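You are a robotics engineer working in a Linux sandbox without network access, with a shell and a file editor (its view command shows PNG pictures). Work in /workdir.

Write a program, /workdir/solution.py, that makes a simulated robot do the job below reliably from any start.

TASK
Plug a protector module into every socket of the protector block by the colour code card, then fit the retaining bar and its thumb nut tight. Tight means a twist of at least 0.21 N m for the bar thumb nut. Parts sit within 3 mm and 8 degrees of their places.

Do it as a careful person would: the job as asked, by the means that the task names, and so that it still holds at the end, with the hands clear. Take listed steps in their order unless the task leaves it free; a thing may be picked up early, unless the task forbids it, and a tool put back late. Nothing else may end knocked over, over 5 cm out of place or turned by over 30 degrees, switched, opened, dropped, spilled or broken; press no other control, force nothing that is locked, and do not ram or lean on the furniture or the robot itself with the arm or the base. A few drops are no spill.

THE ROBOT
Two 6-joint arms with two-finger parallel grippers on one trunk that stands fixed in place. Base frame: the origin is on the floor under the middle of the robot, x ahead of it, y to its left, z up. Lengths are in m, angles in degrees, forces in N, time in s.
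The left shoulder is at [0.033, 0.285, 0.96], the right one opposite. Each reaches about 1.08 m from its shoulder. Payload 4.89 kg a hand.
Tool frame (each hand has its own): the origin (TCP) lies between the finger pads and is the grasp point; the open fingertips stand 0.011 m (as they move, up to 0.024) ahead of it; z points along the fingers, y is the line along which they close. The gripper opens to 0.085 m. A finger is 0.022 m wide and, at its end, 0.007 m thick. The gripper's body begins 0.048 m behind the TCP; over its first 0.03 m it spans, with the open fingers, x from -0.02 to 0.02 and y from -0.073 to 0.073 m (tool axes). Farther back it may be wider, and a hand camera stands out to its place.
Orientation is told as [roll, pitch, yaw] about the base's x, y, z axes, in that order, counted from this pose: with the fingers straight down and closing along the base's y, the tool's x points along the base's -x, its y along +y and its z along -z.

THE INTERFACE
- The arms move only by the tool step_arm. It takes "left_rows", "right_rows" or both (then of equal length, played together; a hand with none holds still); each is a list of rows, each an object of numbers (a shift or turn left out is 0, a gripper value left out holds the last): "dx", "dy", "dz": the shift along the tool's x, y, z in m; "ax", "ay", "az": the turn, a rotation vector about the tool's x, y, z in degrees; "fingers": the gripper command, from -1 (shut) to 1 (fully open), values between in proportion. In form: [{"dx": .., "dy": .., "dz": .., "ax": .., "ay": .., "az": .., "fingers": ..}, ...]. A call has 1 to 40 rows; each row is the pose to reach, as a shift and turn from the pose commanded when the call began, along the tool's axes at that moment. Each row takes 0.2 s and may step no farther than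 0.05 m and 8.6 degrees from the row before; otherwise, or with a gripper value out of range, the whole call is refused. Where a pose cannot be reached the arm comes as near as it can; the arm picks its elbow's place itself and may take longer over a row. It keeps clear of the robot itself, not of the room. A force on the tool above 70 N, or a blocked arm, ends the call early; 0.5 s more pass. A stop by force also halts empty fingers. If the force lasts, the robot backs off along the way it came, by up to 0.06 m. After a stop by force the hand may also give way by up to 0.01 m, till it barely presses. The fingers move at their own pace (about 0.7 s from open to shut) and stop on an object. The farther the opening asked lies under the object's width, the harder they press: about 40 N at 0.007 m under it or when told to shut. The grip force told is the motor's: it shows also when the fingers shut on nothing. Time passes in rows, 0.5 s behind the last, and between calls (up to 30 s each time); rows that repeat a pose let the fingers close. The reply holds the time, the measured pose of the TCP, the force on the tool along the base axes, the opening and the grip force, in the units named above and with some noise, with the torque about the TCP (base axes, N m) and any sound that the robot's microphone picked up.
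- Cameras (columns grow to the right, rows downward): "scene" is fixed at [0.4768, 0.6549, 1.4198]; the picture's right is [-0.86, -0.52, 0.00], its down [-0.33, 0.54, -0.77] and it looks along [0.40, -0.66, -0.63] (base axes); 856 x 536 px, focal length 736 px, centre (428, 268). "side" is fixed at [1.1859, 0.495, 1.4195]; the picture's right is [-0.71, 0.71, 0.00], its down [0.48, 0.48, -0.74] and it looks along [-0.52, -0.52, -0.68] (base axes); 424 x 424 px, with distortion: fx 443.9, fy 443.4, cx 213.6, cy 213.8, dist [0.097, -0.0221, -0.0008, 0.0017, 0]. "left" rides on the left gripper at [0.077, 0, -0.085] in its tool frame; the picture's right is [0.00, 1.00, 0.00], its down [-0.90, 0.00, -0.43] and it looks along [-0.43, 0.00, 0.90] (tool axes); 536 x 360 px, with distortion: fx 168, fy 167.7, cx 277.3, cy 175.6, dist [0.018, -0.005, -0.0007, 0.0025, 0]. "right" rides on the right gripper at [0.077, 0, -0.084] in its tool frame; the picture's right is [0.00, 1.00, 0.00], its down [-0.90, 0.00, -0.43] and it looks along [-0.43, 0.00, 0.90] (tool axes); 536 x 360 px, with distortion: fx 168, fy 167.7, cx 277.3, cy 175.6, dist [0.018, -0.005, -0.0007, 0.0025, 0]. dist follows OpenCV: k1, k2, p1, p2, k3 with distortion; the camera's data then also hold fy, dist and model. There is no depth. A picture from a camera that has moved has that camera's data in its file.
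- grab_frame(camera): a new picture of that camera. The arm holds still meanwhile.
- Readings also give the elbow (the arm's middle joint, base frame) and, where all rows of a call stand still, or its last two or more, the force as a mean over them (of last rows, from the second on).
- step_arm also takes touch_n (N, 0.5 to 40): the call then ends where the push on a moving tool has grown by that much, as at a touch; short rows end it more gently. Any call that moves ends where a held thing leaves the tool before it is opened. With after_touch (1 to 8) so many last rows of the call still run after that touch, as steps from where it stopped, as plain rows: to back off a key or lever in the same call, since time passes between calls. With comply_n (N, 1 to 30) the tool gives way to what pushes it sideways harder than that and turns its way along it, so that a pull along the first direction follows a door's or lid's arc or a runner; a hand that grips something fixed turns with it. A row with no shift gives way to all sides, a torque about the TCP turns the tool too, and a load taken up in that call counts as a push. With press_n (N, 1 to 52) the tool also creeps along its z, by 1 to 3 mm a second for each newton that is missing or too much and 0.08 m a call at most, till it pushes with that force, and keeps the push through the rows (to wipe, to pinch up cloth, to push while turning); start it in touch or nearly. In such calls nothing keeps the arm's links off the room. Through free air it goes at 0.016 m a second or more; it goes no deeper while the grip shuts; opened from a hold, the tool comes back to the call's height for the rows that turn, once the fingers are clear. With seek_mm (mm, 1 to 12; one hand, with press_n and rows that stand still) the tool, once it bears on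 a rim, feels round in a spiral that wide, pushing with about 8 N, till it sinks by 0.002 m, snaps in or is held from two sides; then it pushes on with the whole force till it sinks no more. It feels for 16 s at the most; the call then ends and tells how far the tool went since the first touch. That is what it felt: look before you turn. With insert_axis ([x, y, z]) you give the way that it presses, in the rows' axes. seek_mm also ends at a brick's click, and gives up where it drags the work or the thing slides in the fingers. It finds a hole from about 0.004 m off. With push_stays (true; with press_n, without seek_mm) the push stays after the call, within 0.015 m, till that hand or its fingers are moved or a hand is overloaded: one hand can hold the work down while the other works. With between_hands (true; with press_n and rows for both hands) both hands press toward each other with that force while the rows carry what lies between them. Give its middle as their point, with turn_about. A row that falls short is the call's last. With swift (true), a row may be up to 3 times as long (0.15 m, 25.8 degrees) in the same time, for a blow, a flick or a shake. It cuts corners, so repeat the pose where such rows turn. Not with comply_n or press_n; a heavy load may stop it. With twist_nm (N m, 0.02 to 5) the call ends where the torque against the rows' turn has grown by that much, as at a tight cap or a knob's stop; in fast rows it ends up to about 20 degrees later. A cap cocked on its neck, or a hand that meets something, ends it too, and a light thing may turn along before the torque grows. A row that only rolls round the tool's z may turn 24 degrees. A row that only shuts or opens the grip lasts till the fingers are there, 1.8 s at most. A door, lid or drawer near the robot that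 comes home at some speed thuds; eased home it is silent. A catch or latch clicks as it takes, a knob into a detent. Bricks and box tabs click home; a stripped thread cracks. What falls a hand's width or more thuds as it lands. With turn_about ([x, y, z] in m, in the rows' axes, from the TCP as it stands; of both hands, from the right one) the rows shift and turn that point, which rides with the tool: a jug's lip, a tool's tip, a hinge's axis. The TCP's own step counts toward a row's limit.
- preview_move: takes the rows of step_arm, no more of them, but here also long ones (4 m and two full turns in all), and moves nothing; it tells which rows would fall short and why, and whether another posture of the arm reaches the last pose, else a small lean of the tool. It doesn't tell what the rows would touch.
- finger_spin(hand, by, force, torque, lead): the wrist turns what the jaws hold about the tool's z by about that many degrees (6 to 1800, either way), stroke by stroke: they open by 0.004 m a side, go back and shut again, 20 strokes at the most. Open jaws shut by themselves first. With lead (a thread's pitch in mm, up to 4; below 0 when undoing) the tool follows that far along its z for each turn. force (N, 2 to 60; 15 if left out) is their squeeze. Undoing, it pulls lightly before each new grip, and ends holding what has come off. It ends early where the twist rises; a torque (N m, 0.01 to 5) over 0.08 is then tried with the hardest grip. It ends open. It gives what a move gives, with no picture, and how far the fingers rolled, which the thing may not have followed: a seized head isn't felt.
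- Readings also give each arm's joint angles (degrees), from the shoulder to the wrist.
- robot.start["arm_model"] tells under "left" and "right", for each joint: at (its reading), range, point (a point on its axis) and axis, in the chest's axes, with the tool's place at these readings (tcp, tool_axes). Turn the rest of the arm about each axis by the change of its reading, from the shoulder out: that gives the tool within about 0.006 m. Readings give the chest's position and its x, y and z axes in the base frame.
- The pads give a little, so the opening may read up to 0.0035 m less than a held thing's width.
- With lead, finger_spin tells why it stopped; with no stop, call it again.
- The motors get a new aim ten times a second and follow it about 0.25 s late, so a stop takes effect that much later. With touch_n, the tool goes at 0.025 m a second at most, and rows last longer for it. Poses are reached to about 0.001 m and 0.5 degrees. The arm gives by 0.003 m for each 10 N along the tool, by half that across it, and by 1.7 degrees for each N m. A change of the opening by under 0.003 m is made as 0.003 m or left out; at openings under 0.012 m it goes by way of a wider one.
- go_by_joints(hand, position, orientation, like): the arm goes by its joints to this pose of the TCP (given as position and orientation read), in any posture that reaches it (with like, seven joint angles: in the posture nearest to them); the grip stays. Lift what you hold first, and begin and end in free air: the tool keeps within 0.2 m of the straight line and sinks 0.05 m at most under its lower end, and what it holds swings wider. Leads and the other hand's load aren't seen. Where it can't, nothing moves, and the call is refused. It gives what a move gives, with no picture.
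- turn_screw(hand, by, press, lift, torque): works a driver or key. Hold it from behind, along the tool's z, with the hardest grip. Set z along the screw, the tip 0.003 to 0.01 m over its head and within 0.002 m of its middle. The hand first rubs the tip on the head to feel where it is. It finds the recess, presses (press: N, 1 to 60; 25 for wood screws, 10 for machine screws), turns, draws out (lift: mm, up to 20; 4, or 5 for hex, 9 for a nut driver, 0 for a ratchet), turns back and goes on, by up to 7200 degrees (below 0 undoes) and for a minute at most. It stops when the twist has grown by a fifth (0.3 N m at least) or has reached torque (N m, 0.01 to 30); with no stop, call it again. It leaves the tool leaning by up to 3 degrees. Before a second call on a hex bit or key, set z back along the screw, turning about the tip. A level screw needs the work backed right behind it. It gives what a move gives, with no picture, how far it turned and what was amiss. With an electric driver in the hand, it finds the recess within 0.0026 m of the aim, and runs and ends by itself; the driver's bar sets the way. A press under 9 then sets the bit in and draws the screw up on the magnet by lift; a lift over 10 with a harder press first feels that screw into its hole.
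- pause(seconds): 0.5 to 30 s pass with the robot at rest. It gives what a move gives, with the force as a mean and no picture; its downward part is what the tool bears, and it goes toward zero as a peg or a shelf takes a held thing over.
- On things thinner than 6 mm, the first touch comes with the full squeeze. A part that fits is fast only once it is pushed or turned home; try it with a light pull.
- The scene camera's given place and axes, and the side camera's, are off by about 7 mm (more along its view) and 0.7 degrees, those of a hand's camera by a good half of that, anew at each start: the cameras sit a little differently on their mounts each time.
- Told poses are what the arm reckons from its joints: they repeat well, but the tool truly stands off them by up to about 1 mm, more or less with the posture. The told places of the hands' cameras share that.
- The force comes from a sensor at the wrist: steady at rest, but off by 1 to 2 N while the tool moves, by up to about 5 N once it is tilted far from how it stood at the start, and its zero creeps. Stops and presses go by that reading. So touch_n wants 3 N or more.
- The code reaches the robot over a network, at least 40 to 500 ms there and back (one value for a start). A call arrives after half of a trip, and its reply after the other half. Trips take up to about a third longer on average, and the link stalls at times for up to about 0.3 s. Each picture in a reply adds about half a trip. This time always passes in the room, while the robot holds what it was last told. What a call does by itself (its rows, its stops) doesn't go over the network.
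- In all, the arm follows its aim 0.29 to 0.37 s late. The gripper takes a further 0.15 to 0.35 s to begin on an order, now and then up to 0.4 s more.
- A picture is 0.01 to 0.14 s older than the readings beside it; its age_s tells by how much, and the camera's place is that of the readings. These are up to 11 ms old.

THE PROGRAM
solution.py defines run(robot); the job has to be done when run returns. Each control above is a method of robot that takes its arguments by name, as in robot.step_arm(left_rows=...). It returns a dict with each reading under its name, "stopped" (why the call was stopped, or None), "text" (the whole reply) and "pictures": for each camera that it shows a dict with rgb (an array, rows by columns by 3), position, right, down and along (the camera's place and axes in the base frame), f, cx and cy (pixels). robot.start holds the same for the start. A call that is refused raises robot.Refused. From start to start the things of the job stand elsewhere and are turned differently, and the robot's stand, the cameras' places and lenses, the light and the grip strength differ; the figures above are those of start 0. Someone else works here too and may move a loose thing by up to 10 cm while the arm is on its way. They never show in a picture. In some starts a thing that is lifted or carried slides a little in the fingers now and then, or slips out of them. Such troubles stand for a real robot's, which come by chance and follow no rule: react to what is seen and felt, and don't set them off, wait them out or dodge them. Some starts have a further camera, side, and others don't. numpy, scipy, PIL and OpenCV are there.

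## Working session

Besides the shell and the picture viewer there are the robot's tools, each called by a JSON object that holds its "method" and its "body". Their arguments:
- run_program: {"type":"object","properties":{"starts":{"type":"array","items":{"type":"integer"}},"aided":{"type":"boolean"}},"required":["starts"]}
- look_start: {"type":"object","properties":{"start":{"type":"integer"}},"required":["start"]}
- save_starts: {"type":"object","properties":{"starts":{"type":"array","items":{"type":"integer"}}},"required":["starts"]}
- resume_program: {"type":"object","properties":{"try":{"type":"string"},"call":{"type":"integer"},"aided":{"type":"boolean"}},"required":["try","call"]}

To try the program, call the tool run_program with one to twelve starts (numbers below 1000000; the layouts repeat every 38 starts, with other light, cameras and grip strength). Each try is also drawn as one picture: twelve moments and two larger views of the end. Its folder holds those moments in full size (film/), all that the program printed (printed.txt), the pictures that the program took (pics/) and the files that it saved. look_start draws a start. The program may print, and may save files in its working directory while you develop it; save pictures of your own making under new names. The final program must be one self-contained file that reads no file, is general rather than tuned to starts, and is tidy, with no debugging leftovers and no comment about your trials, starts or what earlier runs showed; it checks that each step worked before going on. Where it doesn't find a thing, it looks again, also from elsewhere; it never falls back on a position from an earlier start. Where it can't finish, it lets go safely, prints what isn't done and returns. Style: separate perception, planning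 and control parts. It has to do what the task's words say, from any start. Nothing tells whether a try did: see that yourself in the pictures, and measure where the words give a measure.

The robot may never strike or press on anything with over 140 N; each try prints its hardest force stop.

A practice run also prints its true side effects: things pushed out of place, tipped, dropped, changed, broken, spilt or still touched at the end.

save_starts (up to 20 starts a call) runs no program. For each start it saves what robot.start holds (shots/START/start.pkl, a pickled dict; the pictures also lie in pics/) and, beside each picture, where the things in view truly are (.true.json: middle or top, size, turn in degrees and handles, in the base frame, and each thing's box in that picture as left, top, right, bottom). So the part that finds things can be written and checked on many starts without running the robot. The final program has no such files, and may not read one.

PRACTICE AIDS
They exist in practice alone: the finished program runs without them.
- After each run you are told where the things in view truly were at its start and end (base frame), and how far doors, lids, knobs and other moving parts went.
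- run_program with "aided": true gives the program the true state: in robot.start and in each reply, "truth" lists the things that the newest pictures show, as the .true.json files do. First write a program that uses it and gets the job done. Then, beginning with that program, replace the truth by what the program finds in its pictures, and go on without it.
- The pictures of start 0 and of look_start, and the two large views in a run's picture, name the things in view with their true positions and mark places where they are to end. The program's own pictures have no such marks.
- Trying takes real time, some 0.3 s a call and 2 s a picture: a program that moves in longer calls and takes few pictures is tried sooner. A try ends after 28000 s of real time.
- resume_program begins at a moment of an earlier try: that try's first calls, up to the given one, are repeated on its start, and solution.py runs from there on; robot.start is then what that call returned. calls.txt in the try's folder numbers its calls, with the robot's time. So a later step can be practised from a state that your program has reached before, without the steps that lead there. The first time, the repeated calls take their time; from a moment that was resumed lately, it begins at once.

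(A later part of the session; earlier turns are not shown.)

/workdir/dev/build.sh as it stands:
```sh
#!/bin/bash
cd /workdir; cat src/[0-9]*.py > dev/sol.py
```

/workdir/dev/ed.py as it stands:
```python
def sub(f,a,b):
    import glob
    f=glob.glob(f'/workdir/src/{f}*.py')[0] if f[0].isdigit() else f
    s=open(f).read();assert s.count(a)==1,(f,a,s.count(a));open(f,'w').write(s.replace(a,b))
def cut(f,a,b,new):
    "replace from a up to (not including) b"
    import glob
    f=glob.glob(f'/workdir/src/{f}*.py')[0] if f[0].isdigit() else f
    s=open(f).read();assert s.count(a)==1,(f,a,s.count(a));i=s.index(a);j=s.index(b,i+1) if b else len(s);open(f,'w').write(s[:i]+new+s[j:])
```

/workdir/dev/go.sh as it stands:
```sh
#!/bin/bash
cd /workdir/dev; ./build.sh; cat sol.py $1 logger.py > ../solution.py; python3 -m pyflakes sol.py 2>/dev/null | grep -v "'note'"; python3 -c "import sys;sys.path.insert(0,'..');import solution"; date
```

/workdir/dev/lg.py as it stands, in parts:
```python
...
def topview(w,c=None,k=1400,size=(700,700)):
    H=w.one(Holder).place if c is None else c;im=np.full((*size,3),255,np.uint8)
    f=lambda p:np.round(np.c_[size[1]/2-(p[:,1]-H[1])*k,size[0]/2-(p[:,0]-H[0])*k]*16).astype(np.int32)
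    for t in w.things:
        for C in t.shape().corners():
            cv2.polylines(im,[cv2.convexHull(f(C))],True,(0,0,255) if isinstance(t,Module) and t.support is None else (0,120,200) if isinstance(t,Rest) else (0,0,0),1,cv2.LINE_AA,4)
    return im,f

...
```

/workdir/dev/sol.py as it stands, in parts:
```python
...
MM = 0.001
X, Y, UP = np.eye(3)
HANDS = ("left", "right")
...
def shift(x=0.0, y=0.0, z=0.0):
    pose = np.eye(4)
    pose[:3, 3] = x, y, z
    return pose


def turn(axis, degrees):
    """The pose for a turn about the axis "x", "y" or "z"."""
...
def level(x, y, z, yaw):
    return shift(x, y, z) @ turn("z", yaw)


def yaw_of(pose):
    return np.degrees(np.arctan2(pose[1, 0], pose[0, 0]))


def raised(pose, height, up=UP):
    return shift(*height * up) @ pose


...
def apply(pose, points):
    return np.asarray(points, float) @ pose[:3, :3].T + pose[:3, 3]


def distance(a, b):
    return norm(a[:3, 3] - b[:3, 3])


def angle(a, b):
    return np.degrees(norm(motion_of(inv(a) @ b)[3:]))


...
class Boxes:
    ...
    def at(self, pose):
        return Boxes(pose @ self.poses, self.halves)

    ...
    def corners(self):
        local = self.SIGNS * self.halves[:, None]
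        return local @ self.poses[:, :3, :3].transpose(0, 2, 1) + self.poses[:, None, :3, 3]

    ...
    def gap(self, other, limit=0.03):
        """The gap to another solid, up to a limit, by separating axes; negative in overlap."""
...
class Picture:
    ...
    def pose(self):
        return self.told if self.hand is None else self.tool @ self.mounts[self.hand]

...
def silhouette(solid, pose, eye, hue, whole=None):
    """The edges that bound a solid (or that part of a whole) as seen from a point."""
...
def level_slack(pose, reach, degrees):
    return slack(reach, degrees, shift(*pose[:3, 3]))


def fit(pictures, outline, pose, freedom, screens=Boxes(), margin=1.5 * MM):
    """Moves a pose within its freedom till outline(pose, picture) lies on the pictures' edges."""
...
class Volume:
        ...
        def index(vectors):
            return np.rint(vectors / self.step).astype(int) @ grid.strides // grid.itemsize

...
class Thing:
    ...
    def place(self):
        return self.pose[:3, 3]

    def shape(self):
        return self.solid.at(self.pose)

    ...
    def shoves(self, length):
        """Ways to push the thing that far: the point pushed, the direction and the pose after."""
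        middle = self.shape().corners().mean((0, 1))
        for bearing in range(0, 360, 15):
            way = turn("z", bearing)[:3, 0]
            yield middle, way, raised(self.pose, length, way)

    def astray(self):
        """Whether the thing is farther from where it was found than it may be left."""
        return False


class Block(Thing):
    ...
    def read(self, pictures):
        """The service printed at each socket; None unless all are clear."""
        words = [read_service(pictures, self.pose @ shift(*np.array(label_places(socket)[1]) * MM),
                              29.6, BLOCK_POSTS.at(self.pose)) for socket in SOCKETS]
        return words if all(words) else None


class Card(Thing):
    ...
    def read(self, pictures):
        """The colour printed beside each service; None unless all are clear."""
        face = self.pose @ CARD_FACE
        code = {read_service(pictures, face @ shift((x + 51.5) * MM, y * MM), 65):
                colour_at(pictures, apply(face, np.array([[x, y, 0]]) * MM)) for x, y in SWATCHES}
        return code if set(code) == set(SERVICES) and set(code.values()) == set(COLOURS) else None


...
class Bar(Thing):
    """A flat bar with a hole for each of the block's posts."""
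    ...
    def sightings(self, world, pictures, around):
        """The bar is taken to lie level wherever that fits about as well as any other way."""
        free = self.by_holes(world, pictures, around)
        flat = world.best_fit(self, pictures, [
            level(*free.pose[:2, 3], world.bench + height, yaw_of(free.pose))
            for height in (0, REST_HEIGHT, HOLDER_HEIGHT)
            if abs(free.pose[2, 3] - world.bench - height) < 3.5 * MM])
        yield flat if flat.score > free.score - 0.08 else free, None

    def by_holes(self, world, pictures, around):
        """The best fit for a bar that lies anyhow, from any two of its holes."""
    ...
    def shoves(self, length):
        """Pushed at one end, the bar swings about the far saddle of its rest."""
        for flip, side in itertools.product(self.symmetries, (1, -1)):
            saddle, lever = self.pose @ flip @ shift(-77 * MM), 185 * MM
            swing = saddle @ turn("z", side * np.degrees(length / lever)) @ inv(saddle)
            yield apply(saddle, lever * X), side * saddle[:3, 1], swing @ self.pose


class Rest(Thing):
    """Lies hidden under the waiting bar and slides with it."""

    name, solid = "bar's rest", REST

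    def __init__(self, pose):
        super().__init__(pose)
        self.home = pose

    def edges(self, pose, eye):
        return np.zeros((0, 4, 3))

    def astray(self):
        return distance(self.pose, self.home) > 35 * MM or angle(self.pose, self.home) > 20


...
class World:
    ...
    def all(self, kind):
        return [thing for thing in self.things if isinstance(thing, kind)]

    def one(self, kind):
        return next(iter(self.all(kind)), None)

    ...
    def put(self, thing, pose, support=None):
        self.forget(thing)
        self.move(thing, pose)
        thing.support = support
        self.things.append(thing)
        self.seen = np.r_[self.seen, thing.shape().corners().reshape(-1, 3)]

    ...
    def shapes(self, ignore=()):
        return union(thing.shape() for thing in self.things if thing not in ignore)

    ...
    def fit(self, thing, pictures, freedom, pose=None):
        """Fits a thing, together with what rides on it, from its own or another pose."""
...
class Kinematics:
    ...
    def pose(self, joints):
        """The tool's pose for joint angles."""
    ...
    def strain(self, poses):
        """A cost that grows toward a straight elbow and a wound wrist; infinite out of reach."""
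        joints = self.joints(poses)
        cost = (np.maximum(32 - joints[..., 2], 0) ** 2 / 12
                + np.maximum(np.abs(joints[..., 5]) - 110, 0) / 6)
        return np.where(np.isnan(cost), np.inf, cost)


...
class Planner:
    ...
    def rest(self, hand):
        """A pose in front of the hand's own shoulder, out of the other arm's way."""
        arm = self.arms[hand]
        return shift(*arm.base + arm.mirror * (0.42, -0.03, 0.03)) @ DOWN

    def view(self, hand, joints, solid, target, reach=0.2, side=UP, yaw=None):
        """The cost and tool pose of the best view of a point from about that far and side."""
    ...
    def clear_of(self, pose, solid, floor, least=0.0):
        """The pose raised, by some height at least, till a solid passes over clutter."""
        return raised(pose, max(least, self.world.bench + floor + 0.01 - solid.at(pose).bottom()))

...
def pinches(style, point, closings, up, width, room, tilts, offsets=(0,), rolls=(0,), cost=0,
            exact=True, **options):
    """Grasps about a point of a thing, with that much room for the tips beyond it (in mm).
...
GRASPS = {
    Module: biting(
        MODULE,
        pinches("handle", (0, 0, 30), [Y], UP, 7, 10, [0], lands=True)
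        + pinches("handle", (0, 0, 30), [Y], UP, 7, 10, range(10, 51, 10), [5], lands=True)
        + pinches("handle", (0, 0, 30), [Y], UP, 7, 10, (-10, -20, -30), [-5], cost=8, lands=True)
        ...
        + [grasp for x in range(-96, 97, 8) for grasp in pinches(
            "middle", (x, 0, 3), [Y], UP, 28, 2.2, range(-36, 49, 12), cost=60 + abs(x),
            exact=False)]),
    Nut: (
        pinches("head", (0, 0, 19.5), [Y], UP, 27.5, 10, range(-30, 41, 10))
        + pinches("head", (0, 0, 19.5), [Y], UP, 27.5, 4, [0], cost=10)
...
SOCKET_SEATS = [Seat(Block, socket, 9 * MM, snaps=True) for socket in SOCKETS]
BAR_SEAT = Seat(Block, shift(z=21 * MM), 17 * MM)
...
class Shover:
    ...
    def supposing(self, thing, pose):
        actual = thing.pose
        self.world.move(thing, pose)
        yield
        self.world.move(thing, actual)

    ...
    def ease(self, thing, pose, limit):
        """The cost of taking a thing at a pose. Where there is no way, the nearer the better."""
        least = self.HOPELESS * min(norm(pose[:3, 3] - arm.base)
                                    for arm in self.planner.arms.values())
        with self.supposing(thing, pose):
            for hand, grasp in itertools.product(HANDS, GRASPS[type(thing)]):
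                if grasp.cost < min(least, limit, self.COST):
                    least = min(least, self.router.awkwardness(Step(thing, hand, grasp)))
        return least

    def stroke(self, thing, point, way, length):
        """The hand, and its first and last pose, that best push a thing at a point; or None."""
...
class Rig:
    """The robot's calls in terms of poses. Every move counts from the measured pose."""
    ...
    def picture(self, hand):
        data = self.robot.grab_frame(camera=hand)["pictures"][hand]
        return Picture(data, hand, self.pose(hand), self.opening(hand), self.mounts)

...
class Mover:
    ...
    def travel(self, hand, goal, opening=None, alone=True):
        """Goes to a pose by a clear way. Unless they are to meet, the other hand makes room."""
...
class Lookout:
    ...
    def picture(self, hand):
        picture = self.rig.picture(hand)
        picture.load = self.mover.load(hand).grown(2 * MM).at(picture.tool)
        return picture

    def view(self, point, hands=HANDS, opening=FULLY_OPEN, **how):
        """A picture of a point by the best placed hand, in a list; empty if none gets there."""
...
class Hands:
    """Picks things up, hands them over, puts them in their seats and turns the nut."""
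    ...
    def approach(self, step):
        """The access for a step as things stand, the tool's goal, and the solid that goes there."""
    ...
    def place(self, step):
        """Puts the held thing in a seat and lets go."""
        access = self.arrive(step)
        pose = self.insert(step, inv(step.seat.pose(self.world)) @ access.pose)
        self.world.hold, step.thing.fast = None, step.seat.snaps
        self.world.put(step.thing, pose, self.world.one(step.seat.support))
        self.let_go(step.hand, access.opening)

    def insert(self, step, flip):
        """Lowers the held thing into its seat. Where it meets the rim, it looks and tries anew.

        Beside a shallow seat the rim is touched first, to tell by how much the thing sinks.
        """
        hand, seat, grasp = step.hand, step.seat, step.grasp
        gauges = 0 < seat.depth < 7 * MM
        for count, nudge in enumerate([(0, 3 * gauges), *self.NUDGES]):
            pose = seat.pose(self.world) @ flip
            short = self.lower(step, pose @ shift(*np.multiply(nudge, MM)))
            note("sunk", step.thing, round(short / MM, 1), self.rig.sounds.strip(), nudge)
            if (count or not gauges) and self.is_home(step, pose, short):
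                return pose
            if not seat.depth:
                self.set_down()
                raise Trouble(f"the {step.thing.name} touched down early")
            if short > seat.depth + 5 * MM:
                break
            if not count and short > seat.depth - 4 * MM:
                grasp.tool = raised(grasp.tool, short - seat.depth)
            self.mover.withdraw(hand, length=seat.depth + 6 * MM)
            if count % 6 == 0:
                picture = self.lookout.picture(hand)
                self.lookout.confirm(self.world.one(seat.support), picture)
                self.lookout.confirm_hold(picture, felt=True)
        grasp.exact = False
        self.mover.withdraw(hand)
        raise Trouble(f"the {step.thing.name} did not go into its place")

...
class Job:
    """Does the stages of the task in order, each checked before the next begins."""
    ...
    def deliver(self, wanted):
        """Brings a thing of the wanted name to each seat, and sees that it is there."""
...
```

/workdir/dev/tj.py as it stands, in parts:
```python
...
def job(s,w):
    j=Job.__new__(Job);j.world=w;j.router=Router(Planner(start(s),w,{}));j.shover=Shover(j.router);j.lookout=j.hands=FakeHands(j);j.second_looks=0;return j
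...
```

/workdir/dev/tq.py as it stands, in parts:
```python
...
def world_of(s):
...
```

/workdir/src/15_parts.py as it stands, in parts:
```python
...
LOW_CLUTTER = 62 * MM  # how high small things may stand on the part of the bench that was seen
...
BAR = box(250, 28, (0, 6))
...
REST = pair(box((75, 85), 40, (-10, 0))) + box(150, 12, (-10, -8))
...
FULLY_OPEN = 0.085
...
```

```bash
cd /workdir/dev && cat tq.py | head -30 && cat > e2.py <<'EOF'
from ed import *
sub('25','''        free = self.by_holes(world, pictures, around)
''','''        for rest in world.all(Rest):
            rest.locate(world, pictures)
        free = self.by_holes(world, pictures, around)
''')
sub('25','''    def astray(self):
        return distance(self.pose, self.home) > 35 * MM or angle(self.pose, self.home) > 20
''','''    def locate(self, world, pictures):
        """Measures the rest afresh, if it lies open to view."""
        def outline(pose, picture):
            return silhouette(REST, pose, picture.eye, "brass")

        poses = [self.pose @ level(x * MM, y * MM, 0, yaw)
                 for x in (-12, 12) for y in (-20, 0, 20) for yaw in (-12, 0, 12)]
        found = max(fit(pictures, outline, pose, level_slack(pose, 12 * MM, 7),
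                        world.shapes([self])) for pose in poses)
        if found.score > 0.45:
            world.put(self, found.pose)

    def astray(self):
        turned = min(angle(like, self.home) for like in self.pose @ self.symmetries)
        return distance(self.pose, self.home) > 35 * MM or turned > 20
''')
EOF
cp ../src/15_parts.py /tmp/15new.py; sed -i 's/^REST = .*/REST = pair(box((68, 86), 40, (-10, 4))) + box(150, 14, (-10, 0))/' ../src/15_parts.py; ./build.sh; (python tj.py 'range(0,19)' b > /tmp/o1 & python tj.py 'range(19,38)' b > /tmp/o2; wait); cp /tmp/15new.py ../src/15_parts.py; python e2.py; ./build.sh;  (python tj.py 'range(0,19)' b > /tmp/n1 & python tj.py 'range(19,38)' b > /tmp/n2; wait); cat /tmp/o1 /tmp/o2 | cut -d' ' -f1,3- > /tmp/o; cat /tmp/n1 /tmp/n2 | cut -d' ' -f1,3- > /tmp/n; cat /tmp/n; diff /tmp/o /tmp/n
```

```text
from lg import *
from tr import *
def world_of(s):
    T=truth(s);w=World();g=lambda n:next((t for t in T if n in t['name']),None)
    b=g('protector block');B=level(*b['centre'][:2],.764,b['yaw']);w.put(Block(B),B)
    c=g('card');C=level(*c['centre'][:2],.74,c['yaw']) if c else level(b['centre'][0]+.123,b['centre'][1]+.04,.74,-90);w.put(Card(C),C)
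    ms=[t for t in T if 'protector module' in t['name']];ups=[t for t in ms if t['tilt']<9];U=np.array([t['centre'][:2] for t in ups]);h=g('holder')
    if h: H=level(*h['centre'][:2],.76,h['yaw'])
    else:
        C=[level(*U[0],.76,ups[0]['yaw'])@shift(-p[0,3],-p[1,3]) for p in POCKETS]
        H=min(C,key=lambda H:round(norm((H@POCKETS)[:,None,:2,3]-U,axis=2).min(0).sum(),2)*10+abs(H[0,3]-B[0,3])+abs(H[1,3]-B[1,3]+.255))
    hold=Holder(H);w.put(hold,H)
    b=g('retaining bar');P=level(*b['centre'][:2],.75,b['yaw']);w.put(Bar(P),P);w.put(Rest(P),P,w.one(Bar))
    n=g('nut');P=shift(*n['centre'][:2],.74);w.put(Nut(P),P)
    cols=list(np.random.default_rng(s).permutation(WANT))
    for t in ms:
        if t['tilt']<9: P=level(*t['centre'][:2],.754,t['yaw']);w.put(Module(P,cols.pop()),P,hold)
        else:
            lie=ON_EDGE if t['centre'][2]>.7495 else ON_FACE;P=turn('z',t['yaw']+180)@lie;P=shift(*(np.array(t['centre'])-apply(P,(0,0,.0145)))[:2],.74)@P;w.put(Module(P,cols.pop()),P)
    return w
WANT=[dict(V='black',D='blue',A='red',S='green')[c] for c in 'VDVASVAVSDVD']
def desc(st):
    t=st.grasp.tool;til=np.degrees(np.arcsin(st.grasp.up@t[:3,0]));rol=np.degrees(np.arcsin(st.grasp.up@t[:3,1]))
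    if st.seat: return '>'+('S' if st.seat.support is Block else 'P' if st.seat.depth else 'shelf')
    return ' %s:%s%s%s'%(st.hand[0].upper(),st.grasp.style[:3],'%+.0f'%til if abs(til)>1 else '','r%.0f'%rol if abs(rol)>1 else '')
if __name__=='__main__':
  for s in eval(sys.argv[1]):
    w=world_of(s);R=Router(Planner(start(s),w,{}));t0=time.time();o=[]
    for want in ({k:f'{c} module' for k,c in zip(SOCKET_SEATS,WANT)},{BAR_SEAT:Bar.name},{NUT_SEAT:Nut.name}):
        while want:
0  |retai R:end>S |thumb R:hea-10>S
1  |retai R:end>S |thumb R:hea>S
2  |retai R:end+24>S |thumb L:hea-20>S
3  |retai R:end>S |thumb R:hea-10>S
4  |retai R:end>S |thumb R:hea-10>S
5  |retai R:end+12>S |thumb R:hea-10>S
6  |SHOVE retaining bar right [-55.  -4.] |retai R:end+24>shelf |retai L:end>S |thumb R:hea-30>S
7  |retai R:end>S |thumb L:hea>S
8  |retai R:end>S |thumb R:hea>S
9  |retai R:end>S |thumb L:hea-20>S
10  |retai R:end+12>S |thumb R:hea-10>S
11  |SHOVE retaining bar right [-46.  -3.] |retai R:end+24>S |thumb R:hea-30>S
12  |retai R:end+12>S |thumb R:hea-10>S
13  |retai R:end+24>S |thumb R:hea-20>S
14  |retai R:end>S |thumb R:hea-10>S
15  |retai R:end+12>S |thumb R:hea-10>S
16  |retai R:end+24>S |thumb L:hea-20>S
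17  |SHOVE retaining bar right [-46.   1.] |retai R:end+12>S |thumb R:hea-20>S
18  |retai R:end>S |thumb R:hea-10>S
19  |thumb R:hea-10>shelf |SHOVE retaining bar right [-65.  -5.] |retai R:end+24>shelf |retai R:end+48>S |thumb L:hea-10>S
20  |retai R:end+24>S |thumb R:hea-30>S
21  |SHOVE retaining bar right [-36.   2.] |retai R:end+24>shelf[40] |retai L:end>S |thumb L:hea-20>S
22  |retai R:end>S |thumb R:hea>S
23  |retai R:end>S |thumb R:hea>S
24  |SHOVE retaining bar right [-56.  -1.] |retai R:end+12>S |thumb R:hea-20>S
25  |retai R:end>S |thumb R:hea-10>S
26  |SHOVE retaining bar right [-46.   0.] |retai R:end+24>shelf |retai L:end>S |thumb L:hea-30>S
27  |SHOVE retaining bar right [-46.   0.] |retai R:end+24>S |thumb R:hea-20>S
28  |retai R:end>S |thumb R:hea-10>S
29  |retai L:end>S |thumb L:hea>S
30  |SHOVE retaining bar right [-46.  -2.] |retai R:end+24>S |thumb R:hea-30>S
31  |SHOVE retaining bar right [-46.   1.] |retai R:end+24>S |thumb R:hea-30>S
32  |SHOVE retaining bar right [-46.  -5.] |retai R:end+24>S |thumb L:hea-20>S
33  |SHOVE retaining bar right [-46.   2.] |retai R:end+24>S |thumb R:hea-20>S
34  |SHOVE retaining bar right [-55.  -5.] |retai R:end+24>S |thumb R:hea-20>S
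35  |SHOVE retaining bar right [-36.  -1.] |retai R:end+12>shelf |retai L:end>S |thumb L:hea-30>S
36  |SHOVE retaining bar right [-36.   2.] |retai R:end+24>S |thumb R:hea-20>S
37  |SHOVE retaining bar right [-46.   4.] |retai R:end+24>S |thumb R:hea-30>S
38c38
< 37  |SHOVE retaining bar right [-36.   3.] |retai R:end+24>S |thumb R:hea-30>S
---
> 37  |SHOVE retaining bar right [-46.   4.] |retai R:end+24>S |thumb R:hea-30>S
```

```bash
cd /workdir/dev && cat > tk.py <<'EOF'
# offline: dropped bar flat in the lane
from tj import *
def dropped(s,k):
    w=world_of(s);rng=np.random.default_rng(100*s+k)
    for m,q in zip(w.all(Module),SOCKET_SEATS): w.put(m,q.pose(w),w.one(Block));m.fast=True
    bar,B=w.one(Bar),w.one(Block);w.one(Rest).support=None;P0=bar.pose
    while True:
        c=P0[:2,3]+(B.place[:2]-P0[:2,3])*rng.uniform(.1,.7)+rng.normal(0,.025,2);P=level(*c,.74,yaw_of(P0)+rng.normal(0,10))
        if c[0]>B.place[0] and BAR.at(raised(P,2.1*MM)).gap(w.shapes([bar]))>0 and BAR.at(P).gap(B.shape())>0: break
    w.put(bar,P);return w
if __name__=='__main__':
  for s in eval(sys.argv[1]):
   for k in eval(sys.argv[2]):
    w=dropped(s,k);j=job(s,w);t0=time.time();bar=w.one(Bar);d='%.3f rel %s %.0f'%(w.one(Block).place[0],((bar.place-w.one(Block).place)[:2]*1e3).round(),yaw_of(bar.pose))
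    try: j.deliver({BAR_SEAT:Bar.name})
    except Impasse as e: j.hands.o.append(' IMPASSE')
    print(s,k,d,'%.0fs'%(time.time()-t0),''.join(j.hands.o).replace('retaining bar ',''),flush=True)
EOF
(timeout 560 python tk.py 'range(0,38,2)' '[0]' > /tmp/n1 & timeout 560 python tk.py 'range(1,38,2)' '[0]' > /tmp/n2; wait); cat /tmp/n1 /tmp/n2 | sort -k3
```

```text
29 0 0.733 rel [  83. -240.] -91 0s  |retai L:end[40]>S
23 0 0.733 rel [  91. -229.] -98 1s  |thumb R:hea>shelf |retai R:mid>shelf |retai R:end>S
8 0 0.733 rel [  92. -202.] -88 1s  |retai R:mid[60]>shelf |retai R:end>S
22 0 0.733 rel [  97. -198.] -99 0s  |retai R:mid>shelf |retai R:end>S
3 0 0.769 rel [ 156. -331.] -93 0s  |retai R:mid+12>shelf |retai L:end>S
9 0 0.783 rel [  75. -208.] -90 1s  |thumb R:hea>shelf |retai L:mid+12>shelf |retai L:end>S
25 0 0.783 rel [  88. -195.] -84 0s  |retai L:mid-12>shelf |retai L:end>S
0 0 0.783 rel [  89. -216.] -92 0s  |retai L:end+8>S
18 0 0.783 rel [ 108. -212.] -80 0s  |retai R:end+8>S
1 0 0.783 rel [ 170. -210.] -85 0s  |retai R:mid-24[35]>shelf |retai R:end>S
7 0 0.783 rel [ 174. -255.] -94 4s  |SHOVE left [-36.   3.] |SHOVE left [26.  2.] |SHOVE left [-26.   1.] |SHOVE left [26.  2.] |SHOVE left [-26.   1.] IMPASSE
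4 0 0.783 rel [ 177. -142.] -90 0s  |SHOVE right [-26.  -0.] |retai R:end+8>S
14 0 0.783 rel [ 179. -242.] -73 4s  |SHOVE right [-25.  -8.] |SHOVE right [54. 10.] |retai R:end+8[30]>S
2 0 0.833 rel [  84. -205.] -89 0s  |retai L:mid-24>shelf |retai L:end>S
16 0 0.833 rel [  84. -208.] -86 0s  |retai L:mid-12>shelf |retai L:end>S
28 0 0.833 rel [  84. -231.] -97 0s  |retai R:mid>shelf |retai R:end>S
13 0 0.833 rel [  89. -228.] -84 1s  |thumb R:hea>shelf |retai R:mid-24>shelf |retai R:end+12>S
5 0 0.833 rel [  89. -257.] -95 0s  |retai R:end[40]>S
15 0 0.833 rel [  98. -200.] -89 0s  |retai R:mid+24>shelf |retai R:end>S
12 0 0.833 rel [ 100. -229.] -94 1s  |thumb R:hea>shelf |retai R:mid+24>shelf |retai R:end>S
10 0 0.833 rel [ 167. -202.] -90 0s  IMPASSE
32 0 0.833 rel [ 189. -246.] -90 1s  IMPASSE
20 0 0.833 rel [ 200. -186.] -100 2s  |SHOVE right [-25.   4.] |retai R:mid+48>shelf |retai L:end>S
30 0 0.863 rel [ 93. -95.] -85 0s  IMPASSE
6 0 0.864 rel [ 106. -261.] -88 0s  |thumb R:hea>shelf IMPASSE
11 0 0.868 rel [ 178. -298.] -90 0s  IMPASSE
21 0 0.869 rel [  94. -347.] -90 0s  |thumb R:hea>shelf |retai R:mid+36>shelf |retai L:end+12>S
33 0 0.883 rel [  79. -205.] -89 0s  |thumb R:hea>shelf IMPASSE
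26 0 0.883 rel [  81. -245.] -91 0s  |thumb R:hea-10>shelf IMPASSE
31 0 0.883 rel [  83. -203.] -89 0s  IMPASSE
24 0 0.883 rel [  84. -276.] -87 0s  IMPASSE
17 0 0.883 rel [  91. -199.] -84 0s  |SHOVE right [-25.  -3.] IMPASSE
37 0 0.883 rel [  97. -217.] -94 0s  IMPASSE
36 0 0.883 rel [  98. -201.] -100 1s  |thumb R:hea>shelf |retai R:mid-24[65]>shelf |retai R:end+12>S
27 0 0.883 rel [ 100. -208.] -88 0s  IMPASSE
35 0 0.883 rel [ 137. -243.] -86 1s  |SHOVE left [25.  2.] IMPASSE
34 0 0.883 rel [ 155. -202.] -98 0s  IMPASSE
19 0 0.883 rel [ 161. -205.] -88 0s  IMPASSE
```

```bash
cd /workdir && for r in 015_start13 015_start32 016_start11 017_start102 016_start35; do echo == $r; grep -B4 -A9 -m1 "bar slipped\|bar hung" runs/$r/out.txt | cut -c1-150; tail -2 runs/$r/out.txt | head -1; done; cat src/40_kinematics.py | sed -n 1,200p | grep -n -A16 "def strain"
```

```text
== 015_start13
Not done: plugging in the modules, fitting the retaining bar, tightening the thumb nut; there were too many setbacks.
== 015_start32
   #511 t1274 confirm retaining bar 0.80/105 moved [ 0.  -0.3 -0.  -0.   0.  -0. ] err(0.1 -0.1 -0.2 -0.1° tilt 0)
   #514 t1282 closed in retaining bar -0.5
   #515 t1284 took retaining bar 0.4 err(0.1 -0.1 -0.2 -0.1° tilt 0)
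   #516 >perform>pick>withdraw>glide>follow>play stopped in row 6 (right hand): the held thing left the tool; the commanded pose is now the measured o
Trying again: the retaining bar slipped out of the right hand.
 #526 t1302 route retaining bar [ 0.95 -0.02  0.75] R:end+24>block
   #528 t1312 confirm retaining bar 0.82/105 moved [-0.  -0.4 -0.   0.   0.  -0.4] err(0.8 -0.2 -0.0 -0.0° tilt 0)
   #531 t1321 closed in retaining bar 0.1
   #532 t1322 took retaining bar 0.8 err(-0.2 -0.2 -0.0 -0.0° tilt 0)
 #533 t1325 route retaining bar [ 0.95 -0.02  0.79]>block
INJECT retaining bar end [0.84 0.22 0.84]
Trying again: the retaining bar slipped out of the right hand.
 #544 t1344 route retaining bar [0.83 0.22 0.8 ] L:end>block
   #547 t1359 confirm retaining bar 0.92/88 moved [-0.4 -0.4 -0.1 -0.   0.1 -0.3] err(0.6 -0.8 0.6 0.0° tilt 11)
Done: every socket has its module, the bar is on and the thumb nut is tight.
== 016_start11
   #331 t709 confirm retaining bar 0.88/97 moved [ 0.2 -0.1  0.   0.   0.   0. ] err(0.4 -0.1 -0.4 0.5° tilt 0)
   #334 t715 closed in retaining bar 0.7
   #335 t716 took retaining bar 0.3 err(0.4 -0.1 -0.4 0.5° tilt 0)
   #336 >perform>pick>withdraw>glide>follow>play stopped in row 6 (right hand): the held thing left the tool; the commanded pose is now the measured o
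Trying again: the retaining bar slipped out of the right hand.
 #346 t729 route retaining bar [ 0.99 -0.18  0.75] R:end+12>block
   #348 t740 confirm retaining bar 0.87/97 moved [-0.4  0.   0.   0.   0.  -0.1] err(-0.2 0.1 -0.5 -0.4° tilt 0)
   #351 t746 closed in retaining bar -0.1
   #352 t748 took retaining bar 0.3 err(-0.2 0.1 -0.5 0.6° tilt 0)
 #353 t750 route retaining bar [ 0.99 -0.18  0.8 ]>block
   #355 t753 confirm protector block 0.90/238 moved [-0.9  0.8  0.   0.   0.   0.1] err(-0.1 0.1 -0.2 -0.3° tilt 0)
   #355 t753 held retaining bar 0.79/79 moved [ 0.1 -0.1  0.2 -0.   0.   0. ] err(-0.1 0.6 -0.0 -0.4° tilt 4)
Trying again: the right hand has no room for the retaining bar.
 #355 t753 route retaining bar [0.87 0.17 0.83]>shelf L:end+12>block
Done: every socket has its module, the bar is on and the thumb nut is tight.
== 017_start102
   #360 t775 confirm retaining bar 0.93/93 moved [-1.9 -0.   0.   0.   0.  -0.3] err(-0.7 -0.8 0.1 -0.2° tilt 0)
   #363 t780 closed in retaining bar 0.0
   #364 t782 took retaining bar 0.5 err(-0.7 -0.8 0.1 -0.2° tilt 0)
   #365 >perform>pick>withdraw>glide>follow>play stopped in row 6 (left hand): the held thing left the tool; the commanded pose is now the measured on
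Trying again: the retaining bar slipped out of the left hand.
 #375 t795 route retaining bar [0.92 0.01 0.76] R:end+48>block
   #378 t812 confirm retaining bar 0.73/150 moved [-0.2  0.   0.   0.   0.   0. ] err(0.3 -0.5 0.1 -0.4° tilt 0)
   #381 t818 closed in retaining bar -0.0
   #382 t820 took retaining bar 0.5 err(0.3 -0.5 0.1 0.6° tilt 0)
   #384 t822 held retaining bar 0.77/142 moved [-0.1  0.2  0.3 -0.   0.2 -0.1] err(0.3 -0.6 0.0 0.4° tilt 0)
 #384 t822 route retaining bar [0.92 0.01 0.81]>block
   #386 t824 confirm protector block 0.80/355 moved [ 0.8  1.1  0.   0.   0.  -0. ] err(0.8 -1.2 0.1 -0.1° tilt 0)
   #386 t824 held retaining bar 0.86/142 moved [-0.1  0.1 -0.1 -0.  -0.  -0. ] err(0.7 -0.5 0.6 -0.1° tilt 0)
   #389 t831 sunk retaining bar 0.2  (0, 0) err(0.2 -0.4 0.3 -0.0° tilt 0)
Done: every socket has its module, the bar is on and the thumb nut is tight.
== 016_start35
 #367 t938 route retaining bar [ 0.97 -0.01  0.87]>shelf L:end-12>block
   #369 t944 confirm module holder 0.28/180 moved [ 3.  -4.8  0.   0.   0.  11.5] 
Trying again: the module holder is not where it was.
   #380 earch>seek>view>travel>glide>follow>play stopped in row 6 (right hand): the held thing left the tool; the commanded pose is now the measured o
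Trying again: the retaining bar slipped out of the right hand.
 #418 t1106 route None
 #446 t1219 route None
 #474 t1340 route None
Not done: fitting the retaining bar, tightening the thumb nut (Impasse: not found or out of reach: retaining bar).
   #474 t1340 traceback Traceback (most recent call last):
  File "solution.py", line 2380, in do
    self.persist(stage)
    ~~~~~~~~~~~~^^^^^^^
  File "solution.py", line 2395, in persist

57:    def strain(self, poses):
58-        """A cost that grows toward a straight elbow and a wound wrist; infinite out of reach."""
59-        joints = self.joints(poses)
60-        cost = (np.maximum(32 - joints[..., 2], 0) ** 2 / 12
61-                + np.maximum(np.abs(joints[..., 5]) - 110, 0) / 6)
62-        return np.where(np.isnan(cost), np.inf, cost)
63-
64-
```

```bash
cd /workdir/dev && cat > e3.py <<'EOF'
from ed import *
cut('25','''        """Pushed at one end, the bar swings about''','''class Rest''','''        """The bar slides lengthwise or broadside; pushed at one end, it swings about the other."""
        for pose in self.pose @ self.symmetries:
            along, across = pose[:3, 0], pose[:3, 1]
            yield apply(pose, -120 * MM * X), along, raised(self.pose, length, along)
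            yield self.place, across, raised(self.pose, length, across)
            saddle, lever = pose @ shift(-77 * MM), 185 * MM
            for side in (1, -1):
                swing = saddle @ turn("z", side * np.degrees(length / lever)) @ inv(saddle)
                yield apply(saddle, lever * X), side * across, swing @ self.pose


''')
sub('44','''            "middle", (x, 0, 3), [Y], UP, 28, 2.2, range(-36, 49, 12), cost=60 + abs(x),
            exact=False)]),''','''            "middle", (x, 0, 3), [Y], UP, 28, 2.2, range(-36, 49, 12), cost=60 + abs(x),
            exact=False) + pinches(
            "middle", (x, 0, 3), [Y], UP, 28, 3, (0,), rolls=(-4, 4), cost=160 + abs(x),
            lands=True)]),''')
sub('44','''                if grasp.cost < min(least, limit, self.COST):''','''                if grasp.cost < min(least, limit, self.COST + 30 * isinstance(thing, Bar)):''')
EOF
ls ../src; grep -c "def ease" ../src/4*
```

```text
10_geometry.py
15_parts.py
20_picture.py
21_outline.py
22_block.py
23_calibration.py
24_volume.py
25_things.py
40_kinematics.py
42_planner.py
44_grasps.py
46_shove.py
60_control.py
62_mover.py
64_hands.py
70_job.py
../src/40_kinematics.py:0
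../src/42_planner.py:0
../src/44_grasps.py:0
../src/46_shove.py:1
```

```bash
cd /workdir/dev && python - <<'EOF'
s=open('e3.py').read()
s=s[:s.index("sub('44','''                if grasp.cost")]
s+='''sub('46',"""        with self.supposing(thing, pose):
            for hand, grasp in itertools.product(HANDS, GRASPS[type(thing)]):
                if grasp.cost < min(least, limit, self.COST):""","""        limit = limit if isinstance(thing, Bar) else min(limit, self.COST)
        with self.supposing(thing, pose):
            for hand, grasp in itertools.product(HANDS, GRASPS[type(thing)]):
                if grasp.cost < min(least, limit):""")
'''
open('e3.py','w').write(s)
EOF
python e3.py && ./build.sh && F='[7,10,32,30,6,11,33,26]' G='[31,24,17,37,27,35,34,19]' && (timeout 570 python tk.py $F '[0]' > /tmp/n1 & timeout 570 python tk.py $G '[0]' > /tmp/n2; wait); cat /tmp/n1 /tmp/n2 | sort -k3
```

```text
7 0 0.783 rel [ 174. -255.] -94 3s  |SHOVE left [ -3. -36.] |retai R:end+8>S
10 0 0.833 rel [ 167. -202.] -90 1s  IMPASSE
32 0 0.833 rel [ 189. -246.] -90 8s  |SHOVE right [ 0. 75.] |SHOVE right [ 0. 25.] IMPASSE
30 0 0.863 rel [ 93. -95.] -85 1s  IMPASSE
6 0 0.864 rel [ 106. -261.] -88 9s  |thumb R:hea>shelf |SHOVE left [  2. -75.] |SHOVE right [  2. -56.] |SHOVE right [-36.  -1.] |retai R:mid+24>shelf |retai R:end+36>S
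11 0 0.868 rel [ 178. -298.] -90 1s  IMPASSE
33 0 0.883 rel [  79. -205.] -89 2s  |thumb R:hea>shelf |SHOVE left [  1. -65.] |retai R:end+8[37]>S
26 0 0.883 rel [  81. -245.] -91 5s  |thumb R:hea-10>shelf |SHOVE left [ -1. -76.] |retai R:mid+36>shelf |retai L:end+8>S
31 0 0.883 rel [  83. -203.] -89 3s  |SHOVE left [  0. -26.] |SHOVE right [-0. 26.] |SHOVE left [  0. -26.] |SHOVE right [-0. 26.] |SHOVE left [  0. -26.] IMPASSE
24 0 0.883 rel [  84. -276.] -87 2s  |retai R:midr-4>shelf |retai R:end+12>S
17 0 0.883 rel [  91. -199.] -84 2s  |SHOVE right [-25.  -3.] |SHOVE left [  0. -75.] |retai R:end+8[32]>S
37 0 0.883 rel [  97. -217.] -94 0s  IMPASSE
27 0 0.883 rel [ 100. -208.] -88 0s  IMPASSE
35 0 0.883 rel [ 137. -243.] -86 8s  |SHOVE right [-2. 26.] |SHOVE right [-2. 25.] |SHOVE right [25.  2.] IMPASSE
34 0 0.883 rel [ 155. -202.] -98 0s  IMPASSE
19 0 0.883 rel [ 161. -205.] -88 1s  IMPASSE
```

```bash
cd /workdir/dev && sed -n 1,56p ../src/40_kinematics.py && cat > b5.py <<'EOF'
from tk import *
ims=[]
for s in (37,27,10,11,34,19,30,35):
    w=dropped(s,0);j=job(s,w);bar=w.one(Bar);o=[]
    for pt,way,pose in list(bar.shoves(.03)):
        o.append('%s:%d%d'%((way[:2]).round().astype(int),j.shover.free(bar,pose),bool(j.shover.stroke(bar,pt,way,.03))))
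    print(s,*o);ims.append(topview(w,w.one(Holder).place+(.06,.1,0),800,(330,520))[0])
out(ims,4)
EOF
python b5.py
```

```text
# ======================================================================================
# Planning
# ======================================================================================

class Kinematics:
    """One arm in its elbow-up posture, from the robot's arm model."""

    RESERVE = np.array([4, 4, 10, 4, 4, 4])  # degrees kept from each joint's ends

    def __init__(self, model, chest):
        used = [0, 1, 3, 4, 5, 6]  # the model's third joint is fixed
        self.limits = np.array(model["range"])[used]
        self.limits[4] = 15, 165  # clear of the straight wrist
        points = (np.array(model["point"]) + chest)[used]
        axes = np.array(model["axis"])[used]
        self.mirror = np.array([1, np.sign(axes[0, 2]), 1])
        self.base = points[0]
        self.upper, self.fore = (norm(np.cross(points[k + 1] - points[k], axes[1])) for k in (1, 2))
        self.aside = abs((points[4] - self.base) @ axes[1])
        self.ahead = abs((points[5] - points[4]) @ axes[4])
        self.length = abs((np.array(model["tcp"]) + chest - points[4]) @ axes[5])

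    def joints(self, poses, reserve=RESERVE):
        """The joint angles for tool poses; not a number where the arm cannot reach."""
        poses = np.asarray(poses)
        x, z = poses[..., :3, 0] * self.mirror, poses[..., :3, 2] * self.mirror
        wrist = (poses[..., :3, 3] - self.base) * self.mirror - self.length * z
        with np.errstate(invalid="ignore", divide="ignore"):
            pan = (np.arctan2(wrist[..., 1], wrist[..., 0])
                   - np.arcsin(self.aside / norm(wrist[..., :2], axis=-1)))
            outward = np.stack([np.cos(pan), np.sin(pan), 0 * pan], -1)
            across = np.stack([-np.sin(pan), np.cos(pan), 0 * pan], -1)
            link = np.cross(z, across)
            link /= norm(link, axis=-1, keepdims=True)
            end = wrist - self.ahead * link
            far, high = (end * outward).sum(-1), end[..., 2]
            elbow = np.arccos((far ** 2 + high ** 2 - self.upper ** 2 - self.fore ** 2)
                              / (2 * self.upper * self.fore))
            lift = np.arctan2(far, high) - np.arctan2(self.fore * np.sin(elbow),
                                                      self.upper + self.fore * np.cos(elbow))
            pitch = lift + elbow + np.arctan2(link[..., 2], (link * outward).sum(-1))
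            swing = np.arccos((z * across).sum(-1))
            roll = np.arctan2((x * np.cross(link, z)).sum(-1), -(x * link).sum(-1))
        angles = np.degrees(np.stack([pan, lift, elbow, pitch, swing, roll], -1))
        room = np.minimum(angles - self.limits[:, 0], self.limits[:, 1] - angles)
        return np.where((room >= reserve).all(-1, keepdims=True), angles, np.nan)

    def pose(self, joints):
        """The tool's pose for joint angles."""
        pan, lift, elbow, pitch, swing, roll = joints
        pose = (turn("z", pan) @ turn("y", lift) @ shift(z=self.upper) @ turn("y", elbow)
                @ shift(0, self.aside, self.fore) @ turn("y", -pitch) @ shift(self.ahead)
                @ turn("x", 90 - swing) @ DOWN @ turn("z", roll) @ shift(z=self.length))
        mirror = np.diag([*self.mirror, 1])
        return shift(*self.base) @ mirror @ pose @ mirror

37 [ 0 -1]:00 [1 0]:00 [1 0]:00 [-1  0]:00 [0 1]:01 [-1  0]:00 [-1  0]:00 [1 0]:00
27 [ 0 -1]:00 [1 0]:00 [1 0]:00 [-1  0]:01 [0 1]:01 [-1  0]:00 [-1  0]:00 [1 0]:00
10 [ 0 -1]:10 [1 0]:01 [1 0]:01 [-1  0]:01 [0 1]:01 [-1  0]:01 [-1  0]:00 [1 0]:01
11 [ 0 -1]:00 [1 0]:01 [1 0]:01 [-1  0]:01 [0 1]:10 [-1  0]:00 [-1  0]:00 [1 0]:00
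34 [ 0 -1]:00 [1 0]:00 [1 0]:01 [-1  0]:01 [0 1]:00 [-1  0]:00 [-1  0]:00 [1 0]:00
19 [ 0 -1]:10 [1 0]:00 [1 0]:00 [-1  0]:00 [0 1]:00 [-1  0]:00 [-1  0]:00 [1 0]:00
30 [ 0 -1]:10 [1 0]:01 [1 0]:00 [-1  0]:00 [0 1]:01 [-1  0]:00 [-1  0]:00 [1 0]:00
35 [ 0 -1]:10 [1 0]:01 [1 0]:11 [-1  0]:01 [0 1]:11 [-1  0]:00 [-1  0]:01 [1 0]:11
```

View /workdir/v/s.png

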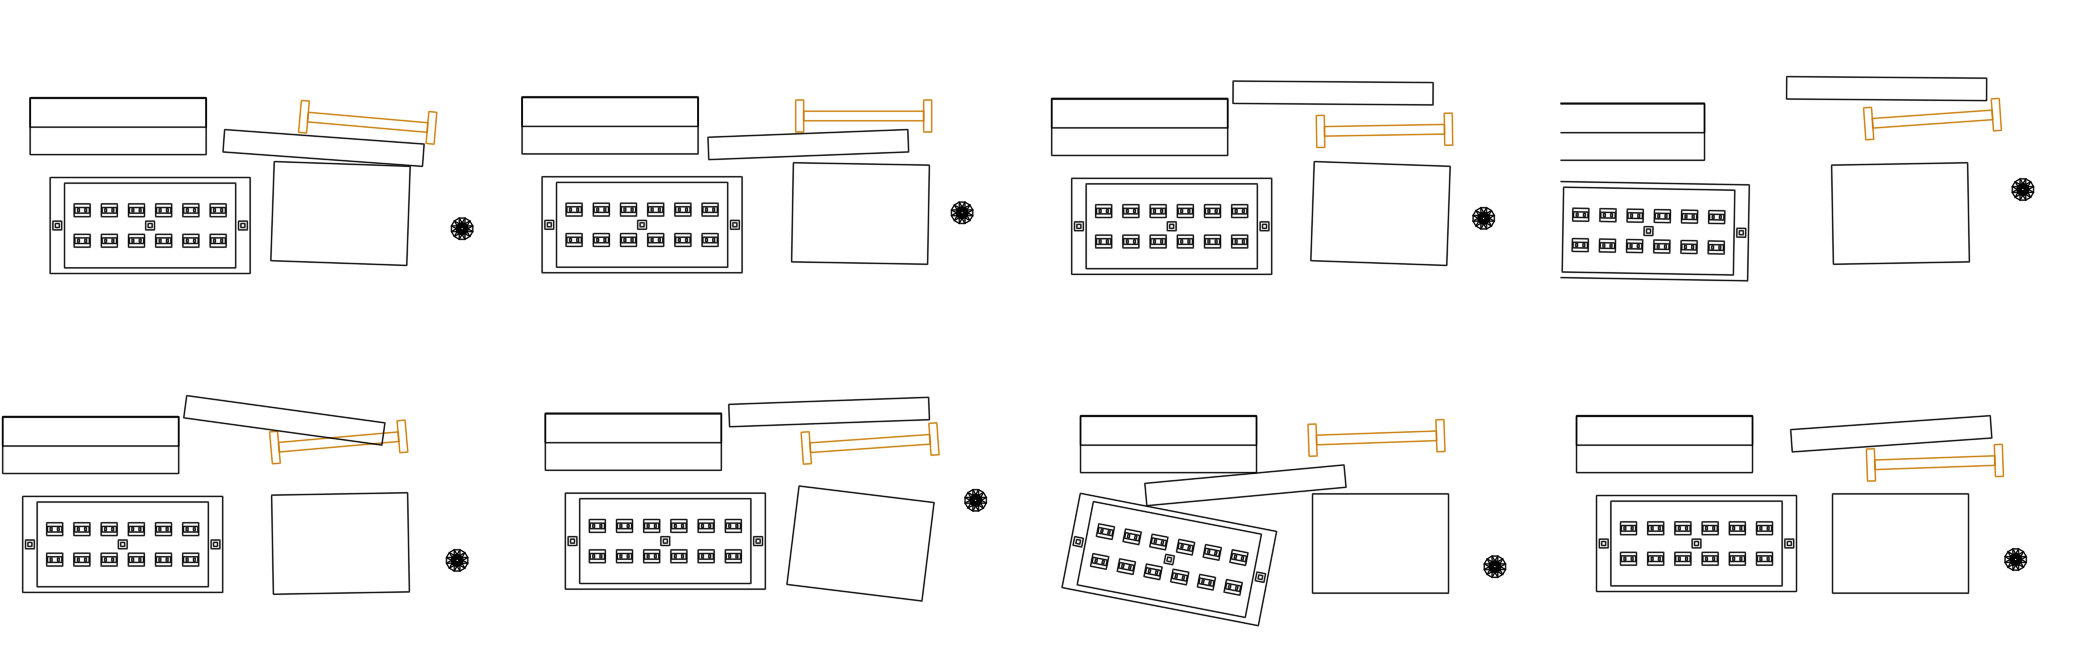

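```bash
cd /workdir/dev && cat > e4.py <<'EOF'
from ed import *
sub('64','''        """Puts the held thing in a seat and lets go."""
''','''        """Puts the held thing in a seat and lets go."""
        if step.seat is BAR_SEAT:
            self.line_up(step)
''')
sub('64','''    def insert(self, step, flip):''','''    def line_up(self, step):
        """Brings the bar in line with the block, so that it is not carried along behind that."""
        access, tool, solid = self.approach(step)
        hover, axis = self.planner.hover(tool, solid), access.pose[:3, 0]
        lined_up = raised(hover, (step.thing.place - access.pose[:3, 3]) @ axis, axis)
        if np.isfinite(self.planner.arms[step.hand].strain(lined_up)):
            self.mover.travel(step.hand, lined_up)

    def insert(self, step, flip):''')
sub('46','''        least = self.HOPELESS * min(norm(pose[:3, 3] - arm.base)
                                    for arm in self.planner.arms.values())
''','''        least = self.HOPELESS * cdist(thing.solid.at(pose).corners().reshape(-1, 3),
                                      [arm.base for arm in self.planner.arms.values()]).min()
''')
EOF
python e4.py; cat > injb.py <<'EOF'

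# ---- injected bar slips, several in a row (development only) ----
import traceback as _tb2
_callI,_placeI=Rig.call,Hands.place;_RNG=np.random.default_rng();_B=dict(left=4,home=None,leg=None)
def _place(self,step):
    _B['leg']=None
    if step.seat is BAR_SEAT and _B['left']:
        j=_STATE['job'];j.router.failures.clear();j.shover.tries.clear();j.second_looks=1
        if _B['home'] is None: _B['home']=step.thing.pose
        _B['leg']='line_up' if _RNG.random()<.3 else 'arrive'
        pose=min(_B['home']@step.thing.symmetries,key=lambda p:angle(p,step.thing.pose))
        for back in (0,.02,.04,.06,.08,.1,.12):
            tool=self.planner.clear_of(raised(pose,-back,X)@step.grasp.tool,self.mover.solid(step.hand),LOW_CLUTTER-3*MM)
            if np.isfinite(self.planner.arms[step.hand].strain(tool)):
                self.mover.travel(step.hand,tool);break
    return _placeI(self,step)
def _inject(self,control,**kw):
    w=_STATE['job'].world;h=w.hold;where=[f.name for f in _tb2.extract_stack()]
    rows=h and kw.get(h.hand+'_rows')
    if rows and 'travel' in where and _B['leg'] in where and len(rows)>4:
        _B['left']-=1;leg,_B['leg']=_B['leg'],None;i=int(_RNG.uniform(0,1)*(len(rows)-3))
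        rows=rows[:i+4]
        for r in rows[i:]: r['fingers']=float(2*(h.grasp.width+7*MM)/FULLY_OPEN-1)
        _callI(self,control,**{h.hand+'_rows':rows})
        print('INJECT',leg,i,h.thing.name,h.grasp.style,((self.pose(h.hand)@inv(h.grasp.tool))[:3,3]-w.one(Block).place).round(3),'block',w.one(Block).place.round(3))
        self.reading['stopped']='the held thing left the tool';return self.reading['stopped']
    return _callI(self,control,**kw)
Rig.call,Hands.place=_inject,_place;Job.PATIENCE=30
EOF
./go.sh injb.py; (timeout 570 python tj.py 'range(0,25)' b > /tmp/n1 & timeout 570 python tj.py 'range(25,38)' b > /tmp/n2; wait); cp /tmp/n /tmp/o; cat /tmp/n1 /tmp/n2 | cut -d' ' -f1,3- > /tmp/n; diff /tmp/o /tmp/n; cut -d' ' -f1,2 /tmp/n2 | tr '\n' ' '
```

```text
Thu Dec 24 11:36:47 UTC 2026
25 0s 26 4s 27 3s 28 0s 29 0s 30 4s 31 3s 32 3s 33 3s 34 4s 35 3s 36 3s 37 2s 
```

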